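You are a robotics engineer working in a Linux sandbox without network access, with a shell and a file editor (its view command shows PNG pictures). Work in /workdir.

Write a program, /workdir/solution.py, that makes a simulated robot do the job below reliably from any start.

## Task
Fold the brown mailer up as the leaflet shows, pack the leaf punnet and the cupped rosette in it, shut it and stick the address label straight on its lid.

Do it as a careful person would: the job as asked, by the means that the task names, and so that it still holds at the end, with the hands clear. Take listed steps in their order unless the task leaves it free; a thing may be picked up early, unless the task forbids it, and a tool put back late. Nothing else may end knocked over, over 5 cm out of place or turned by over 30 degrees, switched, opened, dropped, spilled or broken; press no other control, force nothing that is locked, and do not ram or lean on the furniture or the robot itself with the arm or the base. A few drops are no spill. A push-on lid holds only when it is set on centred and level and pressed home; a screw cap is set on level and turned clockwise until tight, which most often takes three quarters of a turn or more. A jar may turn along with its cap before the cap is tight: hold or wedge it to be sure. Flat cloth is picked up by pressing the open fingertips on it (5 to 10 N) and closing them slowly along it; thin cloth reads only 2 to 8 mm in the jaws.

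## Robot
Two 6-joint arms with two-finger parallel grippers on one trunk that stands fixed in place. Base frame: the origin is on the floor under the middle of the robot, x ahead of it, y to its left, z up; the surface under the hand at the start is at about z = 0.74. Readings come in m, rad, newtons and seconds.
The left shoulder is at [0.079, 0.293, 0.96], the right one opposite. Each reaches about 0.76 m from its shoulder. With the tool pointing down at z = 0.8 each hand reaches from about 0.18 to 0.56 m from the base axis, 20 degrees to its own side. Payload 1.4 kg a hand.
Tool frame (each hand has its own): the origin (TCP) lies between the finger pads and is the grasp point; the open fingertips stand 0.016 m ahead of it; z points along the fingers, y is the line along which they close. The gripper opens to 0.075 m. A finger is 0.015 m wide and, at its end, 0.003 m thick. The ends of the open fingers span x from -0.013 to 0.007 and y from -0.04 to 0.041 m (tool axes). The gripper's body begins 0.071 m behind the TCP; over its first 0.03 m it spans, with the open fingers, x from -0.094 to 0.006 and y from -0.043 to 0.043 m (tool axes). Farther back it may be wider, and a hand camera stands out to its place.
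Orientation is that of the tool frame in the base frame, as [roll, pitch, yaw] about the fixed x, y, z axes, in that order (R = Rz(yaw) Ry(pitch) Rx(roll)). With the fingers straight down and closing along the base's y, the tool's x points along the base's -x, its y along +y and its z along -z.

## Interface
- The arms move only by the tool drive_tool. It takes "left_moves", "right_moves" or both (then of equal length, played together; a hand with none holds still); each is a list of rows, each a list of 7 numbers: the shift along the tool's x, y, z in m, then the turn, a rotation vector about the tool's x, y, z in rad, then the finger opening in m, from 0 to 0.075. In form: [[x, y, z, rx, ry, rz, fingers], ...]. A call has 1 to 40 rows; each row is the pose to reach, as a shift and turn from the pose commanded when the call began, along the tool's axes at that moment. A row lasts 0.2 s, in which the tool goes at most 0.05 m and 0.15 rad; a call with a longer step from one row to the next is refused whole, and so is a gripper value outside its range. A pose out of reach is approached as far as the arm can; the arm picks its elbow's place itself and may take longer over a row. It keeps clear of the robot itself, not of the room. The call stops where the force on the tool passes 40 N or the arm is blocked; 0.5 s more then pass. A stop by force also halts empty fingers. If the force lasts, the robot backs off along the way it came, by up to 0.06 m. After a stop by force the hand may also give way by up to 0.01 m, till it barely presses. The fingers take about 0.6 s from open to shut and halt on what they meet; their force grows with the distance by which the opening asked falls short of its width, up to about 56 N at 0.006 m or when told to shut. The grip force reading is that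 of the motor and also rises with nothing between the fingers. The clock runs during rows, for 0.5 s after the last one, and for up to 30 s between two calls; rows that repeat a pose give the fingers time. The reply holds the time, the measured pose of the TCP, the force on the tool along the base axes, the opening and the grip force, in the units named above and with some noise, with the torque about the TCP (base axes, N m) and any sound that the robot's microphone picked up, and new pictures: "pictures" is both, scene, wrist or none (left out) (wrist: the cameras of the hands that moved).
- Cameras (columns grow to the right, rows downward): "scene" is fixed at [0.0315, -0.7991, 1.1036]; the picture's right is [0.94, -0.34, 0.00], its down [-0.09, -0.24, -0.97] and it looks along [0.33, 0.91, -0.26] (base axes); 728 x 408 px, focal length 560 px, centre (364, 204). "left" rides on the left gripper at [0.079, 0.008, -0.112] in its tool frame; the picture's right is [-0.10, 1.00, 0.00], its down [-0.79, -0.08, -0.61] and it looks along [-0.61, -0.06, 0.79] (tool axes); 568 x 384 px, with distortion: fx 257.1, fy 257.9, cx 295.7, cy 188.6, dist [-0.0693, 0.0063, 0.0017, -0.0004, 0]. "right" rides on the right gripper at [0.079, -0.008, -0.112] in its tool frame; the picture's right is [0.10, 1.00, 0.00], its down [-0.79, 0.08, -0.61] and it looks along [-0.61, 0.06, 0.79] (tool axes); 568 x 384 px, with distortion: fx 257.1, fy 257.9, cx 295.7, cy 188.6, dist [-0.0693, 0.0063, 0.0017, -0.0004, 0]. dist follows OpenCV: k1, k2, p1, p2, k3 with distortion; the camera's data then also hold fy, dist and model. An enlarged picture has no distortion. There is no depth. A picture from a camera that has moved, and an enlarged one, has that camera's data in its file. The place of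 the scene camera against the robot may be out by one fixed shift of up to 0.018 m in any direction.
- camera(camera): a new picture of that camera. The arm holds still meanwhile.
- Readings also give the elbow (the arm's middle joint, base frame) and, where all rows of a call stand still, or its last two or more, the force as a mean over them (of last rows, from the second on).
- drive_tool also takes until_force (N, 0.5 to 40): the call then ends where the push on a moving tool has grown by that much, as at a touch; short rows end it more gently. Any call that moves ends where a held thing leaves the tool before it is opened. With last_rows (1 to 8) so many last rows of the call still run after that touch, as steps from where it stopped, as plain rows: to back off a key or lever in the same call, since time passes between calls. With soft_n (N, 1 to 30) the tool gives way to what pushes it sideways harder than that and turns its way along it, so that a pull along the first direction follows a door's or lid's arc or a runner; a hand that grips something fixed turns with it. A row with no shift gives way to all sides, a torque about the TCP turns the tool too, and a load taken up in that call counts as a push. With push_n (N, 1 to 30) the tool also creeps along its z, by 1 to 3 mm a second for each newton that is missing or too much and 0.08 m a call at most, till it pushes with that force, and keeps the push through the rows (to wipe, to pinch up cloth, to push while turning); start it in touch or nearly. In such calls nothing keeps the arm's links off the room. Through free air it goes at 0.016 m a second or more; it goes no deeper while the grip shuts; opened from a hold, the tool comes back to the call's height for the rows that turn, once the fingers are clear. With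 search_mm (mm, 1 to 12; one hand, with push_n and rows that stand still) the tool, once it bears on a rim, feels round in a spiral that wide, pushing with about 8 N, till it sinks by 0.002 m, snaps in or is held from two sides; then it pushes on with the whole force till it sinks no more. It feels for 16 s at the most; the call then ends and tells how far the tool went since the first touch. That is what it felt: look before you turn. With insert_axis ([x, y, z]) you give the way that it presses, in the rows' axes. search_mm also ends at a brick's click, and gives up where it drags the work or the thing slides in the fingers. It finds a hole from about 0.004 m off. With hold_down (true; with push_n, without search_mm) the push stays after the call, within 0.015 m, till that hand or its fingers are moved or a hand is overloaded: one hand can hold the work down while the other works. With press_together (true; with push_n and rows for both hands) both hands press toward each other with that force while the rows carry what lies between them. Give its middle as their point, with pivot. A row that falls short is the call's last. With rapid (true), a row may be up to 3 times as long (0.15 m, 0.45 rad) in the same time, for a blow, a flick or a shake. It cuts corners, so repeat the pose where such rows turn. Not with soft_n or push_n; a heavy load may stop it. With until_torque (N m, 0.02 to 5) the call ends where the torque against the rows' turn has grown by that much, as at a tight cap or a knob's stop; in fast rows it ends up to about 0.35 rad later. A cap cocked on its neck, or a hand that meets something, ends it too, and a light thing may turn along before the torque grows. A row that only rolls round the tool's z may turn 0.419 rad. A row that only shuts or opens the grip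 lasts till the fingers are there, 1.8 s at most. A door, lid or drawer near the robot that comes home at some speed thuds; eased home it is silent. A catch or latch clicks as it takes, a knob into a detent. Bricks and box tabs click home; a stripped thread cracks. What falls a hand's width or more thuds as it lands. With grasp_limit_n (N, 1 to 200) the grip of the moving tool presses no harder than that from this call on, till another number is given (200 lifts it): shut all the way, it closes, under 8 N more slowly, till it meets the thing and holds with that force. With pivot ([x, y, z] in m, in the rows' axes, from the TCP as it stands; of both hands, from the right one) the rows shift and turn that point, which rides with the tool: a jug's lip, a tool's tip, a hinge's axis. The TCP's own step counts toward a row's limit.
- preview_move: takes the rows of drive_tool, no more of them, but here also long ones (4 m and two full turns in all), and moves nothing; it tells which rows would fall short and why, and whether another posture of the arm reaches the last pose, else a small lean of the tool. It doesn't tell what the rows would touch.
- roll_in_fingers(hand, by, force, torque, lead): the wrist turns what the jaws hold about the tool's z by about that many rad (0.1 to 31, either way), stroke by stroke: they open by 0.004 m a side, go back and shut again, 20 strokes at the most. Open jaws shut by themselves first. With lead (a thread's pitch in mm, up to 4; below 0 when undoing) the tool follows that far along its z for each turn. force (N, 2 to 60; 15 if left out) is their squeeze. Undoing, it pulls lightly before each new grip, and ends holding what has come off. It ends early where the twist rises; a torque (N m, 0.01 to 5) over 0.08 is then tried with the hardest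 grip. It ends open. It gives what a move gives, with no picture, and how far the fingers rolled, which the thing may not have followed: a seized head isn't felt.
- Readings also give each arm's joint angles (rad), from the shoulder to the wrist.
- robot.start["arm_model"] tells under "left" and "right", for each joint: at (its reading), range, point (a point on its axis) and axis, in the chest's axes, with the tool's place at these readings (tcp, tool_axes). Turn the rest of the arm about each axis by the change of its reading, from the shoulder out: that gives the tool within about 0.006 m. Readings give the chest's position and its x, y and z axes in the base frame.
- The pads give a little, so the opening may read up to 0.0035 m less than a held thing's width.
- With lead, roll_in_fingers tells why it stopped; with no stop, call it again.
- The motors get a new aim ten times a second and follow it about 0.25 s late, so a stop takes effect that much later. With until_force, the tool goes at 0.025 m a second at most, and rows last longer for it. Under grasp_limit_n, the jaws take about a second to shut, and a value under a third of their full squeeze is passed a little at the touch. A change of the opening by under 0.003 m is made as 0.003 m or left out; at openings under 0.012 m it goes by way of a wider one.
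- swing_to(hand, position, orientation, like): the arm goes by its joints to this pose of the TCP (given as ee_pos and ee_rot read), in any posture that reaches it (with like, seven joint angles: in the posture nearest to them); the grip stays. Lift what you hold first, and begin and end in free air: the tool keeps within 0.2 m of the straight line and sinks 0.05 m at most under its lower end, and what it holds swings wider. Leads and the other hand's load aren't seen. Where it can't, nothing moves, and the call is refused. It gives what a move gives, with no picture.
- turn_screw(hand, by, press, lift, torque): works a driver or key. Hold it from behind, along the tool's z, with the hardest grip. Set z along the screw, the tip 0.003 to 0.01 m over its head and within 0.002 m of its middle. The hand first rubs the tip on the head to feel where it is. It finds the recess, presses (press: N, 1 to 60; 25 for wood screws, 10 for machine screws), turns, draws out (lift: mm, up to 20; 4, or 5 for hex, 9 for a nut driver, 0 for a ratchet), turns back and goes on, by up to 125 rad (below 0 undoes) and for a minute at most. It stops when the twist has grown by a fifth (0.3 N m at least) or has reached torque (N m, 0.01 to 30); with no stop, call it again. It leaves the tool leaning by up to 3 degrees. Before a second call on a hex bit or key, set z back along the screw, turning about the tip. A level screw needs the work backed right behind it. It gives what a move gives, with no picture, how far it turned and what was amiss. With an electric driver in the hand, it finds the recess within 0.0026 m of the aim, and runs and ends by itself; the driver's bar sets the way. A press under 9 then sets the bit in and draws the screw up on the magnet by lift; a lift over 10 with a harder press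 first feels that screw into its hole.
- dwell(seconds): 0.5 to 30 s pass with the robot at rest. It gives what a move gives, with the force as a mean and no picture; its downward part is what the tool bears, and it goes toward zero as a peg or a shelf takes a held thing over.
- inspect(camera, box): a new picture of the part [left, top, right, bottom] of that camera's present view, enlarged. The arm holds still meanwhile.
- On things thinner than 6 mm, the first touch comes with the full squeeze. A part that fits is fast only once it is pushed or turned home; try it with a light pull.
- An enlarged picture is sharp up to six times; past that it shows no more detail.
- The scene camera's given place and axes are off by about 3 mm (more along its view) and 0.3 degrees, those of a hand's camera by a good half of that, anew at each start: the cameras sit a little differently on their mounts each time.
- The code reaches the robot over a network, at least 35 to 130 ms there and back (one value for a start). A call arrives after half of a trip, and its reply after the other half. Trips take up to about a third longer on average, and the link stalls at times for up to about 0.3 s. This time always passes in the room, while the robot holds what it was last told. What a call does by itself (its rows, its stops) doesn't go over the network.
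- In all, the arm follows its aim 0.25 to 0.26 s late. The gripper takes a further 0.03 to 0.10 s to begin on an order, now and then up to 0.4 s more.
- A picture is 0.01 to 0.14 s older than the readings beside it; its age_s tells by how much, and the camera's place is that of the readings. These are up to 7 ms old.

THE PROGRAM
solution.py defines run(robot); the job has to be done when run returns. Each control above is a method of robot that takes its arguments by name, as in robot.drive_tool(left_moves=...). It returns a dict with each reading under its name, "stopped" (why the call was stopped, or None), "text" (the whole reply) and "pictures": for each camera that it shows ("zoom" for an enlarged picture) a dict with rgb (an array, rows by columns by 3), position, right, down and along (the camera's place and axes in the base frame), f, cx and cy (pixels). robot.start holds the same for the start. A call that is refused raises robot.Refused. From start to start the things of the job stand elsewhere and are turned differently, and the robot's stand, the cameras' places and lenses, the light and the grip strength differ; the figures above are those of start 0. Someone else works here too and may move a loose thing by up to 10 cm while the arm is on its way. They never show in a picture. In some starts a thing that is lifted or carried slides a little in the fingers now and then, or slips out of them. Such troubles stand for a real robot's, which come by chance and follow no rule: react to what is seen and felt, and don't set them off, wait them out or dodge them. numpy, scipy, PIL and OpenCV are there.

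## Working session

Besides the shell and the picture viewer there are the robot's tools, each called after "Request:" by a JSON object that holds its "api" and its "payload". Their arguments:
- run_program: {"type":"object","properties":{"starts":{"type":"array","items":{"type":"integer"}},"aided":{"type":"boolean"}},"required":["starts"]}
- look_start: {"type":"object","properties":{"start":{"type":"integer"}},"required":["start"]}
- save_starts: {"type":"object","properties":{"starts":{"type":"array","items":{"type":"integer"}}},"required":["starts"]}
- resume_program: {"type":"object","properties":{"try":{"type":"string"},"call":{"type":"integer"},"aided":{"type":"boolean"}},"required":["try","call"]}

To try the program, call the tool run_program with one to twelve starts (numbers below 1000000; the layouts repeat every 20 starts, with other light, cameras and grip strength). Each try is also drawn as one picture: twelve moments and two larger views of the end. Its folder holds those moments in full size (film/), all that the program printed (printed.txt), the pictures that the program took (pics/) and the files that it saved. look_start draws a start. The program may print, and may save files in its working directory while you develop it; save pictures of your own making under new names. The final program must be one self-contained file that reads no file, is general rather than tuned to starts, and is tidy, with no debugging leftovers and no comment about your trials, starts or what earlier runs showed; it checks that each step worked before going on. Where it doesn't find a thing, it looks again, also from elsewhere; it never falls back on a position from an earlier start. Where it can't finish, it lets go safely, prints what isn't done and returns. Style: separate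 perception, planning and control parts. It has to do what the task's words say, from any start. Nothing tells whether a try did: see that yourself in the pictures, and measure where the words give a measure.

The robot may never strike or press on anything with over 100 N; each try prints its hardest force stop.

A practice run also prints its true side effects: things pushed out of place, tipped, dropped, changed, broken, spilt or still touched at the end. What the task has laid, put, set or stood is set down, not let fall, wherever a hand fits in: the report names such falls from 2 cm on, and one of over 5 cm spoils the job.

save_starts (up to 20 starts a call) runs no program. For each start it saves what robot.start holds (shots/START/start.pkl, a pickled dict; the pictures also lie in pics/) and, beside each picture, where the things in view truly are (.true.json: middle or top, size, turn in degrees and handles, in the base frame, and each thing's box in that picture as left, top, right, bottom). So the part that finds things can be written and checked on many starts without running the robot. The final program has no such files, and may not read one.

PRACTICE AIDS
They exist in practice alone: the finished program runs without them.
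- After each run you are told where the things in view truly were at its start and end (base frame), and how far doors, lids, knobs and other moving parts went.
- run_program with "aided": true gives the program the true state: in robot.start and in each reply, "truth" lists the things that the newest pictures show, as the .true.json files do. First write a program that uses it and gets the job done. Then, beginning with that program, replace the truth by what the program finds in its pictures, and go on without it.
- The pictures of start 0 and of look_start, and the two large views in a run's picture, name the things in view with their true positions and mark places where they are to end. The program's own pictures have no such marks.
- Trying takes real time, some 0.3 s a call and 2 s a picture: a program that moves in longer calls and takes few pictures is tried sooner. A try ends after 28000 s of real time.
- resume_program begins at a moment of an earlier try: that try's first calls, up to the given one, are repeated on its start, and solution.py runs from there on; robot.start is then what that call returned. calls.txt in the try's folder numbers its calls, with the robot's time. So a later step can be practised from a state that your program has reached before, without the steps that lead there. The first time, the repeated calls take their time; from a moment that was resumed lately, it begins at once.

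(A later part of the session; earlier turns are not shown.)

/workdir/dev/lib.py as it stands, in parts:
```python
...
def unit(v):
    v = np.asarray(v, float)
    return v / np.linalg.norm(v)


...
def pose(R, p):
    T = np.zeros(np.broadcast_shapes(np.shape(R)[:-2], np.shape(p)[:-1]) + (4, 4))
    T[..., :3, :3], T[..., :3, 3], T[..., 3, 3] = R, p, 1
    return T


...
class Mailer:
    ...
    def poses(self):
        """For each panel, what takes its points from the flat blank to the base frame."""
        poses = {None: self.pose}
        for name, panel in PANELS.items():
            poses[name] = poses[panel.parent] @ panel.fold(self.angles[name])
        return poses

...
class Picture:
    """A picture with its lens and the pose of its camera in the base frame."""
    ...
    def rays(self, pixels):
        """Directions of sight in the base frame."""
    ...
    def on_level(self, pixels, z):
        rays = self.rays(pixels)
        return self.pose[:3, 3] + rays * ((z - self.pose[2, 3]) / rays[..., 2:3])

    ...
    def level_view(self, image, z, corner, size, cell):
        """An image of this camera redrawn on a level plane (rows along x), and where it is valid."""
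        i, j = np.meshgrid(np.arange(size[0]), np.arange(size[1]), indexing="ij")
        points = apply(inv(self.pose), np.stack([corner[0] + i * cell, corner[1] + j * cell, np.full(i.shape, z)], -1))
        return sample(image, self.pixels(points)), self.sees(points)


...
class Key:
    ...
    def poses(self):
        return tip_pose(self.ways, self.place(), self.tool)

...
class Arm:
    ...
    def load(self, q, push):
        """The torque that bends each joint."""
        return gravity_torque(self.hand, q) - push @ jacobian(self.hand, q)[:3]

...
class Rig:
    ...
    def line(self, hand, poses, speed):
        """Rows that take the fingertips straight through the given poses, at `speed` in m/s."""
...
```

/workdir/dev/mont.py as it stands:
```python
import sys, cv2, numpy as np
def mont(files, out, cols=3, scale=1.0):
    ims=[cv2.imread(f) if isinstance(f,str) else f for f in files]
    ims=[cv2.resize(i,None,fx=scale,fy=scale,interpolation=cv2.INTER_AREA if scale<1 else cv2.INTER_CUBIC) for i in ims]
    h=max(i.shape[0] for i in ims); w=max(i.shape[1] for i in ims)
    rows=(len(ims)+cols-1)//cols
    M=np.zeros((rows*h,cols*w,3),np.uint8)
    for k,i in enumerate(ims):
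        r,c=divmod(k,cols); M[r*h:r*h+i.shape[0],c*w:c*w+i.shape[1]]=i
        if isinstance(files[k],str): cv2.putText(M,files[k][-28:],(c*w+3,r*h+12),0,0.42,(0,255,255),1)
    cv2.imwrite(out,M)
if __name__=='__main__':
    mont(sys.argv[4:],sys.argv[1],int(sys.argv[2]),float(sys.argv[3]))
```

```bash
cd /workdir/runs; for r in 025 030 032 055 058 061 064; do echo "=== $r"; awk '/^def run\(robot\)/{buf=""} {buf=buf"\n"$0} END{print buf}' ${r}_start1/solution.py | grep -v '^CHECKPOINT' | cut -c1-420; cut -c1-170 ${r}_start1/printed.txt | head -34; done
```

```text
=== 025

def run(robot):
    L=lab(robot); S=plan(L); run_stroke(L,S); L.save('b100')
 stroke margin 0.53 {'lid': 8, 'tuck': 6, 'right wing': -8}
[np.float64(0.54), np.float64(0.56), np.float64(0.51), np.float64(0.66), np.float64(0.93), np.float64(0.89), np.float64(0.83), np.float64(0.64), np.float64(0.55), np.floa
   [ 92.2 203.3  -0. ] [ 94. 202.  -1.] [ 0.  -0.5  6.7]
   [ 86.2 192.   -0.1] [ 92. 194.  -1.] [0.8 7.1 3. ]
   [ 86.4 189.9  12.6] [ 92. 193.  19.] [-0.2  5.4 -1.5] B=3.4 L=2.2 rw=0.5 ([0.287, -0.086, 0.741], -92.0, 0)
   [ 94.2 179.4  11.9] [ 92. 193.  19.] [ 0.8  7.6 -0.6] B=3.3 L=2.5 rw=0.5 ([0.282, -0.086, 0.741], -95.0, 0)
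   [ 95.3 181.2  10.7] [ 92. 193.  19.] [ 1.3  5.8 -0.7] B=2.8 L=2.5 rw=0.5 ([0.282, -0.086, 0.741], -95.0, 0)
   [ 96.8 178.4  31.7] [ 92. 189.  39.] [ 1.6  5.9 -1.7] B=8.9 L=5.8 rw=4.2 ([0.282, -0.086, 0.741], -95.0, 0)
   [ 96.7 167.6  61.4] [ 91. 173.  70.] [ 3.3  6.  -1.5] B=18.0 L=10.6 rw=9.7 ([0.282, -0.086, 0.741], -95.0, 0)
   [ 94.  140.6  97.5] [ 89. 137. 103.] [2.1 4.7 0.7] B=35.7 L=10.6 rw=8.8 ([0.282, -0.086, 0.741], -95.0, 0)
   [ 87.9  86.7 115.4] [ 84.  82. 117.] [0.5 4.7 0.6] B=59.8 L=10.1 rw=5.7 ([0.282, -0.086, 0.741], -95.0, 0)
   [ 82.6  33.6 121.6] [ 84.  29. 120.] [1.1 3.1 1.3] B=86.3 L=8.0 rw=3.2 ([0.282, -0.086, 0.741], -95.0, 0)
checkpoint b100 call 75
=== 030

def run(robot):
    L=lab(robot); robot,rig=L.robot,L.rig; h='right'
    if rig['left'].push[2]<-1: L.unhold('left')
    park(L,'right'); L.see('start')
    T,M=vhold(L,'left',-45,28,sig=42); L.go('left',shift([0,0,.045])@T,.075); L.path('left',[T],0.025)
    rig.play({'left':[T]*5},None,{'left':[[0,0,-24*k] for k in (.2,.45,.7,1,1)]}); flat=L.M; L.see('rocked',move=False); print(where(robot),rig['left'].lag()*1000)
    S=front(L,M); L.M=M; L.go(h,shift([0,0,.035])@S.rows[0][0],.05); L.M=flat; L.path(h,[S.rows[0][0]]); run_stroke(L,S,start=False); back_off(L,h,way=(10,-10,55)); L.unhold('left',60); L.see('released'); L.save('f1')
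start #102 B=33.4 lbe=-1.4 [341.9 -92.4] -85.8 0
rocked #106 B=28.5 lbe=1.4 lo=3.3 L=0.7 ro=1.1 [341.9 -92.4] -85.8 29
([0.344, -0.09, 0.765], -84.0, 29) [ 0.71 -0.74  1.75]
   [ 38.3 -68.4  57.8] [ 37. -66.  60.] [ 0.3 -5.8  1.3] B=28.7 F=3.1 lbe=1.3 lo=4.7 L=0.7 ro=2.4 rt=0.5 ([0.344, -0.09, 0.765], -84.0, 29)
   [ 38.5 -44.1  81.7] [ 37. -44.  84.] [ 0.5 -5.6  0. ] B=29.1 F=33.3 lbe=1.3 lo=4.8 L=0.7 ro=2.4 rt=0.5 ([0.345, -0.09, 0.765], -84.0, 29)
   [ 39.4 -11.8  76. ] [37. 14. 82.] [ 0.9 -8.2  2.4] B=28.5 F=100.1 lbe=1.3 lfe=-2.8 lo=3.2 L=0.7 rfe=-1.1 ro=2.8 rt=0.5 ([0.346, -0.091, 0.765], -83.0, 29)
   [ 38.7 -44.1  82.5] [ 37. -44.  84.] [0.8 1.8 0.4]
released #115 B=28.8 F=51.5 lbe=1.3 lfe=0.6 lo=1.1 L=0.7 rfe=0.4 ro=1.1 [341.9 -92.4] -85.8 29
checkpoint f1 call 115
=== 032

def run(robot):
    L=lab(robot); L.run(L.plan('right',backfold(L.M))); L.see('released'); L.save('b2')
 plan 3.2 70 rows (29,342,46) (30,354,54) (52,21,40) (75,72,22) (75,119,9) (75,180,0) {}
   [55. -4. 34.] [55.  2. 13.] [ 1.  7. 20.] 0 B=145 F=51 lbe=-16 L=2 rbe=-16 ([0.339, -0.091, 0.741], -83.0, 0)
released #125 lbe=-7 rbe=-7 [338.8 -91. ] -83.3 0
checkpoint b2 call 125
=== 055

def run(robot):
    L=lab(robot); L.see('start'); L.run(L.plan('right',overfold_back(L.M,'right',146))); L.unhold('left'); L.park('left'); L.see('back'); L.save('back')
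    L.run(L.plan('right',take_front(L.M,'right'))); L.see('pinched'); T0=L.rig['right'].goal; L.unhold('right',15); L.path('right',[T0]); L.see('set')
    carry(L,'right',flat_pose(.39,-.11,-84)); L.press('right',20); L.see('moved'); L.save('held')
    for w in ('back','front'):
        L.run(L.plan('left',fold_ear(L.M,'left',w,152))); L.see('ear'); L.save(w+'ear')
start #126 F=51 B=76 lbe=-7 rbe=-7 (339 -91 0 -83.2)
 plan 0.7 52 rows (45,275,9) (53,279,4) (75,137,6) (75,137,6) (75,137,5) (75,180,0) {'tuck': 4.5}
   [ 61. -11.  41.] [55. 10. 30.] [ 1.  4. 13.] 0 F=51 B=145 L=13 lbe=-17 rbe=-17 (339 -91 0 -83.2)
back #133 F=51 B=89 lbe=-7 rbe=-16 (338 -91 0 -83.2)
checkpoint back call 133
 plan 0.5 17 rows (359,0,30) (359,0,30) (359,0,30) (359,0,30) (359,0,30) (359,0,30) {}
  !! 135 stopped in row 16 (right hand): the held thing left the tool; the commanded pose is now the measured one []
pinched #136 F=87 B=86 lbe=-7 rbe=-16 (326 -86 0 -83.1)
set #139 F=87 B=86 lbe=-7 rbe=-16 (326 -86 0 -83.0)
moved #142 F=87 B=86 lbe=-7 rbe=-16 (385 -105 1 -83.0)
checkpoint held call 142
 plan 4.0 40 rows (135,185,41) (134,188,38) (135,211,36) (135,213,56) (135,205,46) (135,205,46) {}
   [-57.  28.   1.] [-49.  31.  13.] [-1. -0.  1.] 0 F=87 B=71 lbe=131 rbe=-16 (385 -107 0 -83.2)
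ear #147 F=87 B=67 lbe=77 rbe=-15 (385 -107 0 -83.2)
checkpoint backear call 147
 plan 2.5 35 rows (135,230,29) (135,230,29) (135,210,23) (135,177,27) (135,177,27) (135,177,27) {'left front ear': 0.7}
   [-56. -33.  20.] [-53. -34.  25.] [-3. -1.  1.] 0 F=87 B=67 lfe=152 lbe=77 rbe=-15 (386 -107 0 -83.2)
ear #152 F=87 B=67 lfe=91 lbe=77 rbe=-15 (385 -107 0 -83.1)
checkpoint frontear call 152
=== 058

def run(robot):
    L=lab(robot); a=L.rig['left']; rng=np.random.default_rng(0)
    for k in range(8):
        L.go('left',L.P(lean(rng.uniform(60,130),rng.uniform(150,270),rng.uniform(10,45)),np.array([-150,0,130])+rng.uniform(-30,30,3)),0); print((a.lag()*1000).round(1),end='')
    L.see('start'); L.save('held')
    for w in ('back','front'):
        L.run(L.plan('left',fold_ear(L.M,'left',w,155,12,1 if w=='back' else -1))); L.see(w); L.save(w)
[ 2.7 -1.  -2.1][-1.5  1.7 -4.1][-1.2  0.8 -0.7][-0.1  1.4  0.2][ 0.2 -0.3 -0. ][0.2 1.  0.7][-0.2  0.3  0.9][ 0.8 -0.4  1.1]start #151 F=86 B=86 lbe=-16 rbe=-16 (384 -10
checkpoint held call 151
 plan 9.6 39 rows (156,156,48) (156,156,48) (156,156,48) (156,156,48) (156,156,48) (156,156,48) {'left wing': 2.2}
   [-65.  37.  36.] [-67.  29.  32.] [-2. -1.  2.] 25 F=87 B=107 rbe=-16 (384 -107 0 -82.4)
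   [-56.  49.  35.] [-59.  39.  31.] [-1. -3.  1.] 12 F=87 B=92 rbe=-16 (384 -107 0 -82.4)
back #157 F=87 B=89 rbe=-16 (383 -107 -0 -82.0)
checkpoint back call 157
 plan 4.1 39 rows (24,204,54) (24,204,54) (24,204,54) (24,204,54) (24,204,54) (24,204,54) {'front': 0.6, 'left front ear': 0.6}
   [-65. -31.  33.] [-67. -28.  31.] [-4. -1.  2.] 26 F=87 B=88 lfe=134 rbe=-16 (386 -108 -0 -83.8)
   [-59. -41.  32.] [-59. -39.  31.] [-8.  1.  6.] 13 F=87 B=88 lfe=166 rbe=-16 (386 -108 0 -83.7)
front #163 F=87 B=88 lfe=99 rbe=-16 (386 -109 0 -83.5)
checkpoint front call 163
=== 061

def run(robot):
    L=lab(robot); a=L.rig['left']; S=L.plan('left',fold_ear(L.M,'left','back',150,12,1)); L.go('left',S.rows[0][0],S.rows[0][1].opening)
    for j in range(4,stops(S)[0],2):
        R=S.rows[j if j>4 else 0:j+2]; L.rig.play({'left':[x[0] for x in R]},{'left':[x[1].opening for x in R]},{'left':[x[1].force() for x in R]},pictures='both'); k=R[-1][1]
        print(describe(L,'left',R[-1][0]),L.loc('left',k.tool),(apply(inv(L.M.pose),k.place())*1000).round(0),(a.shortfall()/DEG).round(1),'%.0f'%(k.mailer.angles['left back ear']/DEG),show(true_mailer(L.robot.truth,L.M))[:20])
    L.run(part(S,stops(S)[0],None),False); L.see('back'); L.save('back')
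    L.run(L.plan('left',fold_ear(L.M,'left','front',150,12,-1))); L.see('ears'); L.save('ears')
 plan 6.0 41 rows (162,162,26) (150,150,33) (149,150,48) (156,156,48) (150,150,46) (149,150,39) {'left wing': 1.2}
(157,157,26) [-117.   71.   15.] [-117.   72.   16.] [ 0.1 -0.  -0.3  0.4  0.1  0.1] -16 F=86 B=86 lbe=-16 rb
(153,152,30) [-118.   55.    6.] [-116.   61.   10.] [ 0.2 -0.1 -0.7 -0.4  0.4  0.4] -8 F=86 B=86 lbe=-3 rbe
(149,150,34) [-118.   38.   11.] [-117.   43.   15.] [ 0.4 -0.1 -0.7 -0.1  0.3  0.6] 14 F=86 B=87 lbe=23 rbe
(149,150,37) [-111.   26.   21.] [-111.   28.   22.] [ 0.4 -0.4  0.8 -1.2  0.4 -0.5] 39 F=86 B=89 lbe=46 rbe
(149,150,42) [-101.   24.   27.] [-99.  20.  27.] [-0.2  0.2  0.3 -0.2  1.1 -0.3] 63 F=86 B=93 lbe=58 rbe
(150,150,46) [-86.  19.  28.] [-83.  18.  30.] [-0.1 -0.1  0.2 -0.3  0.6 -0.7] 88 F=86 B=92 lbe=90 rbe
(150,150,48) [-75.  24.  31.] [-73.  23.  31.] [-0.2  0.4 -0.4  0.4  0.3  0. ] 108 F=86 B=87 lbe=113 rb
(150,150,48) [-67.  33.  32.] [-67.  29.  31.] [-0.3  0.2  0.2  0.5  0.1  0.2] 125 F=86 B=84 lbe=131 rb
   [-61.  41.  31.] [-60.  37.  29.] [-1.  4. -1.] 12 F=87 B=85 lbe=159 rbe=-16 (386 -108 0 -83.6)
back #164 F=87 B=87 lbe=96 rbe=-16 (386 -108 0 -83.5)
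checkpoint back call 164
 plan 8.2 40 rows (11,192,54) (0,180,54) (17,198,54) (23,204,54) (18,198,52) (24,204,48) {'front': 1.1, 'left front ear': 1.6}
   [-64. -32.  32.] [-67. -28.  30.] [-4. -2.  1.] 26 F=87 B=87 lfe=132 lbe=95 rbe=-16 (387 -109 0 -84.2)
   [-58. -42.  29.] [-60. -37.  29.] [-3. -0.  4.] 14 F=87 B=87 lfe=159 lbe=95 rbe=-16 (387 -109 0 -84.2)
ears #170 F=87 B=87 lfe=95 lbe=95 rbe=-16 (387 -109 0 -83.8)
checkpoint ears call 170
=== 064

def run(robot):
    L=lab(robot); L.rig.play({'right':[L.rig['right'].goal]*3},None,{'right':[0,0,0]}); L.rig.grip('right',.036); L.path('right',[L.rig['right'].goal@shift([0,0,-.06])]); L.park('right'); L.see('free'); L.save('free')
    G=flat_pose(.39,-.03,-102); M0=L.M; L.M=M0.placed(G).folded(**{'right back ear':92,'right front ear':92}); W=L.plan('right',roll_side(L.M,'right'),np.zeros((1,4)))
    S=L.plan('left',take_front(L.M,'left'),W.swept()); L.M=M0; D=M0.pose@inv(G); S.rows=[(D@T,k) for T,k in S.rows]
    L.run(S); L.see('pinched'); carry(L,'left',G); L.press('left',20); L.see('moved'); L.save('held')
    for w in ('back','front'):
        L.run(L.plan('right',fold_ear(L.M,'right',w,148,12,1 if w=='back' else -1))); L.see(w)
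    L.save('ears'); side(L,'right'); L.park('right')
    L.rig.play({'left':[L.rig['left'].goal]*3},None,{'left':[0,0,0]}); L.rig.grip('left',.036); L.path('left',[L.rig['left'].goal@shift([0,0,-.06])]); L.park('left'); L.see('tray'); L.save('tray')
free #199 F=87 B=89 lo=90 lt=89 li=91 lfe=89 lbe=89 rbe=-16 (388 -110 -0 -83.8)
checkpoint free call 199
 plan 4.3 66 rows (44,335,34) (62,342,46) (88,336,35) (90,277,27) (90,270,26) (90,270,29) {}
 plan 3.3 17 rows (360,180,42) (360,180,42) (360,180,42) (360,180,42) (360,180,42) (360,180,42) {'other arm': 1.2}
pinched #202 F=89 B=89 lo=90 lt=89 li=91 lfe=89 lbe=89 rbe=-16 (391 -109 0 -82.6)
moved #205 F=90 B=89 lo=90 lt=89 li=91 lfe=89 lbe=89 rbe=-16 (388 -27 0 -102.6)
checkpoint held call 205
 plan 4.5 41 rows (23,24,26) (29,29,30) (23,24,48) (23,24,48) (24,24,46) (24,24,36) {'right wing': 0.8}
   [70. 28. 23.] [67. 27. 30.] [ 3. -3.  0.] 26 F=90 B=89 lo=90 lt=89 li=91 lfe=89 lbe=89 rbe=139 (388 -27 0 -102.6)
   [65. 36. 23.] [61. 35. 28.] [ 4. -5.  2.] 15 F=90 B=89 lo=90 lt=89 li=91 lfe=89 lbe=89 rbe=156 (389 -27 0 -102.1)
back #211 F=90 B=89 lo=90 lt=89 li=91 lfe=89 lbe=89 rbe=93 (389 -26 0 -102.1)
 plan 7.4 41 rows (180,0,50) (181,2,54) (162,342,50) (162,342,54) (162,342,49) (156,336,48) {'right front ear': 2.4}
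   [ 68. -33.  24.] [ 67. -27.  29.] [4. 0. 1.] 26 F=90 B=89 lo=90 lt=89 li=91 lfe=89 lbe=89 rfe=130 rbe=93 (389 -26 0 -101.6)
   [ 61. -42.  23.] [ 61. -35.  28.] [1. 2. 2.] 13 F=90 B=89 lo=90 lt=89 li=91 lfe=89 lbe=89 rfe=157 rbe=93 (389 -26 0 -101.6)
front #217 F=90 B=89 lo=90 lt=89 li=91 lfe=89 lbe=89 rfe=94 rbe=93 (389 -26 0 -101.9)
checkpoint ears call 217
 plan 4.7 66 rows (44,335,34) (62,342,46) (88,336,35) (91,283,27) (91,280,33) (90,270,29) {}
  !! 220 stopped in row 5 (right hand): the force on the tool passed its limit at 40 N (the readings are from after the stop); the commanded pose is now the measured one 
   [223. -28.   2.] [204. -32.   2.] [ 1.  1. -2.] 0 F=89 B=89 lo=90 lt=89 li=91 lfe=89 lbe=89 rfe=94 rbe=93 (386 -25 22 -102.5)
down #223 F=90 B=89 lo=90 lt=89 li=91 lfe=89 lbe=89 rfe=94 rbe=93 (389 -28 0 -102.2)
   [ 43. -11. 101.] [ 59.  -8. 104.] [-3.  1.  0.] 66 F=90 B=89 lo=90 lt=89 li=91 lfe=89 lbe=89 rfe=94 rbe=93 (389 -28 0 -102.1)
   [ 35. -19.  50.] [28. -8. 63.] [-1.  0.  0.] 66 F=90 B=89 lo=90 lt=89 li=91 lfe=89 lbe=89 rfe=94 rbe=93 (389 -28 0 -102.1)
   [ 46. -15.  26.] [37. -6. 40.] [ 2. -0.  0.] 60 F=90 B=89 lo=90 lt=89 li=91 lfe=89 lbe=89 rfe=94 rbe=93 (389 -28 0 -102.1)
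   [ 70. -10.  17.] [54. -5. 28.] [ 2. -2. -0.] 36 F=90 B=89 lo=90 lt=89 li=91 lfe=89 lbe=89 rfe=94 rbe=93 (389 -28 0 -102.1)
   [71. -6. 17.] [68. -5. 24.] [-3.  0.  1.] 18 F=90 B=89 lo=90 lt=89 li=91 lfe=89 lbe=89 rfe=94 rbe=93 (389 -28 0 -102.1)
checkpoint rightround call 229
squeezed #231 F=90 B=89 lo=90 lt=89 li=91 lfe=89 lbe=89 rfe=92 rbe=93 (389 -28 0 -102.1)
0.0031 7.5 [79. -7. 18.]
stroked #233 F=90 B=91 lo=90 lt=89 li=91 lfe=89 lbe=89 rfe=91 rbe=92 (389 -28 0 -102.0)
0.0034 [78. -9. 10.] [-1. -0. 13.]
13 #236 F=90 B=91 lo=90 lt=89 li=91 lfe=89 lbe=89 rfe=91 rbe=92 (389 -28 0 -102.1)
open #238 F=90 B=91 lo=90 lt=89 li=91 lfe=89 lbe=89 rfe=91 rbe=92 (389 -28 0 -102.1)
checkpoint rightsq call 238
 plan 0.8 31 rows (90,270,32) (91,278,33) (91,281,30) (91,283,27) (91,283,27) (91,283,27) {}
```

```bash
cd /workdir; python3 - <<'E'
import json,pickle,numpy as np
for s in range(20):
    T={}
    for c in('scene','left','right'):
        for t in json.load(open(f'shots/{s}/pics/000_{c}.true.json'))['things']: T[t['name']]=t
    st=pickle.load(open(f'shots/{s}/start.pkl','rb')); p=st['pictures']['scene']
    f=lambda n:('(%4d %4d %4d)'%(T[n]['centre'][0]*1000,T[n]['centre'][1]*1000,T[n]['yaw']) if n in T else ' '*16)
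    print('%2d'%s,'M',f('brown mailer'),'F',f('label feeder'),'B',f('small brown potting board'),'L',f('mailer leaflet'),'cam',np.round(p['position'],2),round(p['f']))
    if s==0: print(T['mailer leaflet'],T['label feeder'],[n for n in T if 'brown mailer' not in n])
E
```

```text
 0 M ( 260  -28 -127) F                  B                  L                  cam [ 0.03 -0.8   1.1 ] 560Traceback (most recent call last):
  File "<stdin>", line 9, in <module>
KeyError: 'mailer leaflet'
```

```bash
cd /workdir; python3 - <<'E'
import json,pickle,numpy as np
names=set()
for s in range(20):
    T={}
    for c in('scene','left','right'):
        for t in json.load(open(f'shots/{s}/pics/000_{c}.true.json'))['things']: T[t['name']]=t
    names|=set(T)
    st=pickle.load(open(f'shots/{s}/start.pkl','rb')); p=st['pictures']['scene']
    f=lambda n:('(%4d %4d %4d)'%(T[n]['centre'][0]*1000,T[n]['centre'][1]*1000,T[n]['yaw']) if n in T else ' '*16)
    print('%2d'%s,'M',f('brown mailer'),'lab',f('address label'),'pun',f('leaf punnet'),'ros',f('cupped rosette'),'cam',np.round(p['position'],2),round(p['f']))
print([n for n in names if 'brown mailer' not in n])
E
grep -ho "mailer leaflet[^;]*" runs/*/printed.txt runs/*/log.txt | sort | uniq -c | head; python3 dev/mont.py dev/a.png 4 0.55 shots/{0,1,2,3,4,5,6,7,8,9,10,11,12,13,14,15,16,17,18,19}/pics/000_scene.png
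```

```text
 0 M ( 260  -28 -127) lab ( 339 -344  -90) pun ( 474  295   32) ros ( 421  380   32) cam [ 0.03 -0.8   1.1 ] 560
 1 M ( 282  -97  -84) lab ( 419 -427 -106) pun ( 357  230  -59) ros ( 442  282  -59) cam [ 0.26 -0.89  1.17] 555
 2 M ( 344   43  -61) lab ( 473 -264 -121) pun ( 445  315   88) ros ( 345  320   88) cam [ 0.17 -0.81  1.1 ] 560
 3 M ( 401  -31 -115) lab ( 467 -353 -100) pun ( 506  306  120) ros ( 419  256  120) cam [-0.03 -1.04  1.35] 560
 4 M ( 319 -107  -66) lab ( 345 -481  -77) pun ( 431  259  173) ros ( 419  160  173) cam [ 0.09 -0.91  1.22] 552
 5 M ( 255  -11  -82) lab ( 351 -380  -96) pun ( 490  351  130) ros ( 413  287  130) cam [ 0.18 -0.04  1.79] 387
 6 M ( 308 -117  -65) lab ( 333 -387 -119) pun ( 289  263 -106) ros ( 386  236 -106) cam [-0.08 -0.81  1.16] 560
 7 M ( 248 -111  -85) lab ( 309 -474 -103) pun ( 472  195  174) ros ( 461   95  174) cam [0.17 0.29 1.76] 507
 8 M ( 324  -48 -126) lab ( 374 -317  -90) pun ( 538  393 -176) ros ( 544  293 -176) cam [-0.01 -0.65  1.24] 560
 9 M ( 331  -24 -119) lab ( 330 -340 -124) pun ( 486  352  137) ros ( 418  278  137) cam [ 0.11 -0.83  1.21] 560
10 M ( 364  -58  -63) lab ( 415 -343  -94) pun ( 511  295   90) ros ( 411  295   90) cam [ 0.08 -0.75  1.21] 560
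11 M ( 288   91  -96) lab ( 363 -184 -120) pun ( 440  447 -103) ros ( 537  424 -103) cam [ 0.37 -0.7   1.12] 560
12 M ( 287  -39  -73) lab ( 343 -409  -71) pun ( 295  293 -118) ros ( 384  247 -118) cam [ 0.01 -0.85  1.15] 560
13 M ( 354  104  -87) lab ( 445 -249 -119) pun ( 504  366   53) ros ( 424  427   53) cam [ 0.28 -0.72  1.19] 560
14 M ( 237  100 -102) lab ( 330 -283 -123) pun ( 420  359    9) ros ( 405  458    9) cam [ 0.04 -0.71  1.2 ] 560
15 M ( 374  -67  -73) lab ( 427 -359 -126) pun ( 522  281  178) ros ( 518  181  178) cam [ 0.09 -0.86  1.14] 560
16 M ( 291 -104  -85) lab ( 336 -424  -81) pun ( 411  218  -26) ros ( 454  308  -26) cam [-0.09 -0.21  2.05] 560
17 M ( 401  -72 -105) lab ( 436 -326 -116) pun ( 430  344  -99) ros ( 528  328  -99) cam [ 0.45 -1.21  1.29] 560
18 M ( 255   98  -87) lab ( 303 -256 -101) pun ( 408  406   63) ros ( 319  451   63) cam [ 0.1  -0.74  1.18] 560
19 M ( 342 -130  -58) lab ( 412 -417 -115) pun ( 397  168   30) ros ( 346  254   30) cam [ 0.36 -0.97  1.17] 560
['address label', 'leaf punnet', 'label feeder', 'cupped rosette', 'small brown potting board']
```

View /workdir/dev/a.png

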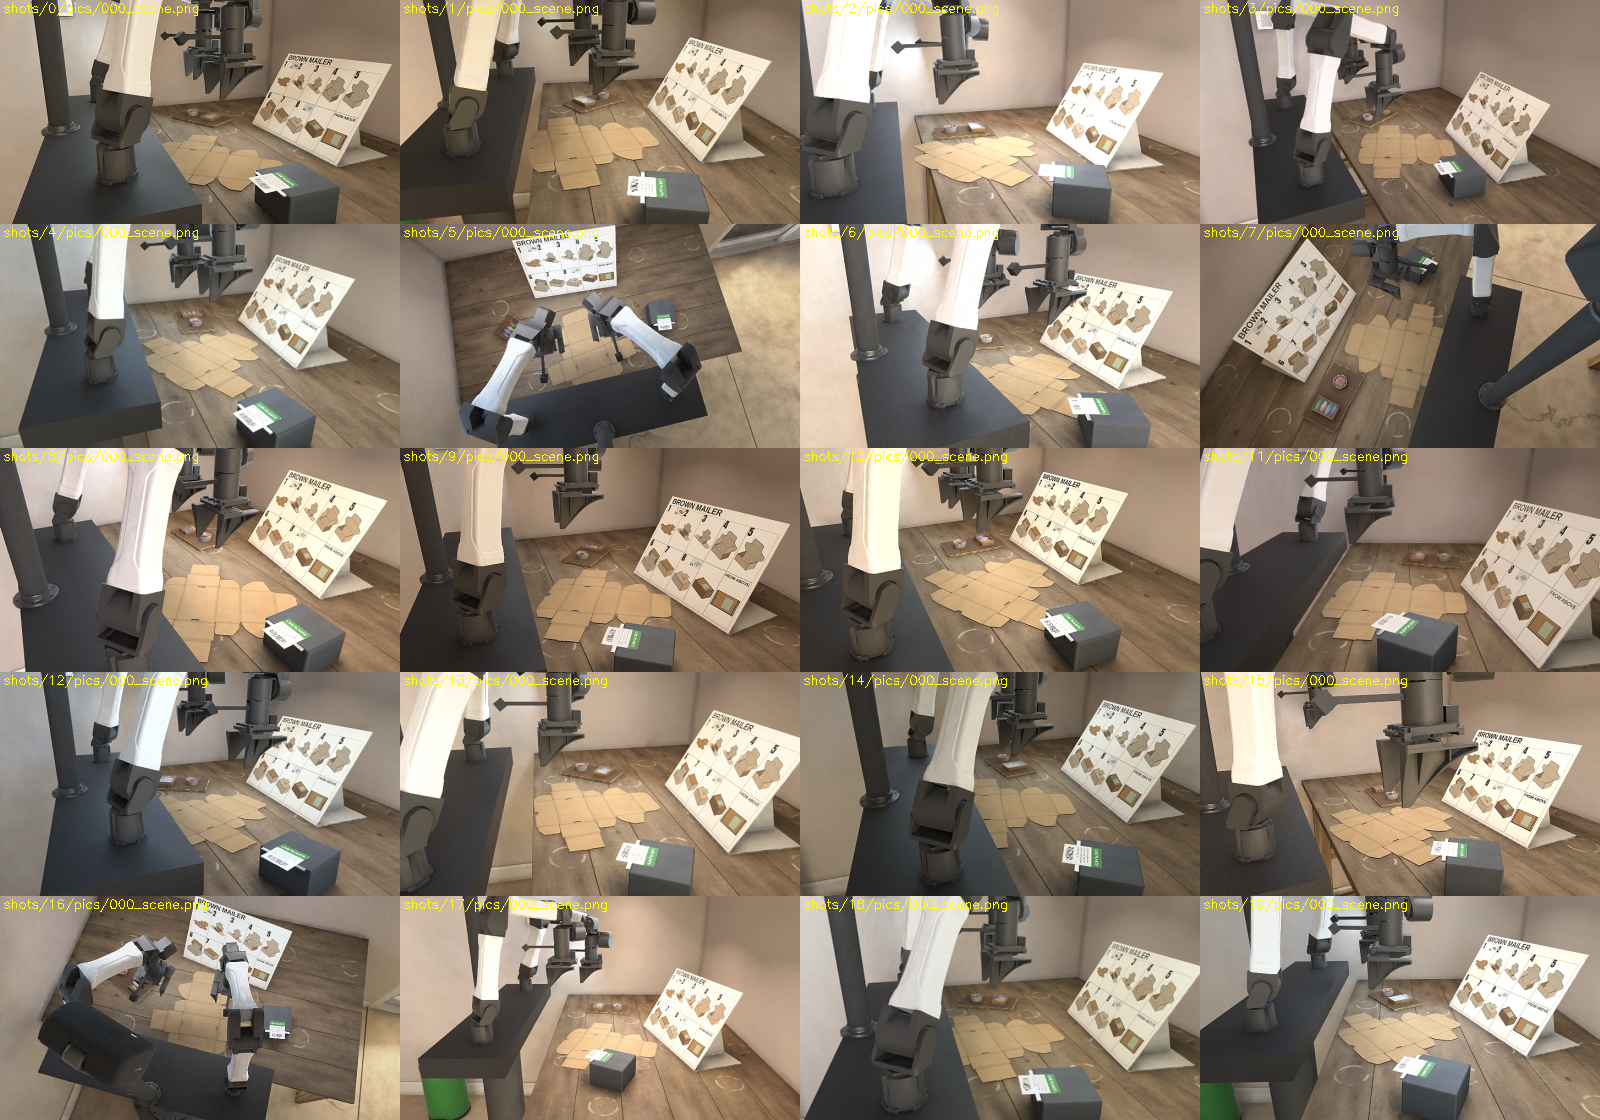

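```bash
cd /workdir/dev
cat > t1.py <<'E'
exec(open('lib.py').read())
import pickle
out=[]
for s in (0,5,7,11):
    st=pickle.load(open(f'../shots/{s}/start.pkl','rb')); p=Picture(st['pictures']['scene'])
    v,ok=p.level_view(p.rgb,.74,(.15,-.6),(400,600),.002); v=(v*ok[...,None])[::-1,::-1].astype(np.uint8).copy()
    for x in np.arange(.2,.95,.1): cv2.line(v,(0,int(399-(x-.15)/.002)),(8,int(399-(x-.15)/.002)),(255,0,0))
    out.append(v)
cv2.imwrite('a.png',np.vstack([np.hstack(out[:2]),np.hstack(out[2:])])[...,::-1])
p=Picture(pickle.load(open(f'../shots/0/start.pkl','rb'))['pictures']['scene'])
a,b=p.on_level(np.array([[459,231],[620,300]]),.74); print(a,b,np.linalg.norm(a-b))
d=unit(b-a); n=np.cross(Z,d)
for px,base in(((524,97),a),((710,116),b)):
    r=p.rays(np.array(px,float)); t=((base-p.pose[:3,3])@d)/(r@d); q=p.pose[:3,3]+t*r-base; print(q@n,q[2])
E
python3 t1.py; python3 mont.py b.png 2 1.0 ../runs/070_start1/pics/$(ls ../runs/070_start1/pics | grep left.png | head -1) ../shots/{7,12,19}/pics/000_left.png
```

```text
[0.61 0.2  0.74] [ 0.67 -0.19  0.74] 0.3964387196504652
0.15875379242785786 0.2760720336424165
0.16001587080079946 0.2722418457036604
```

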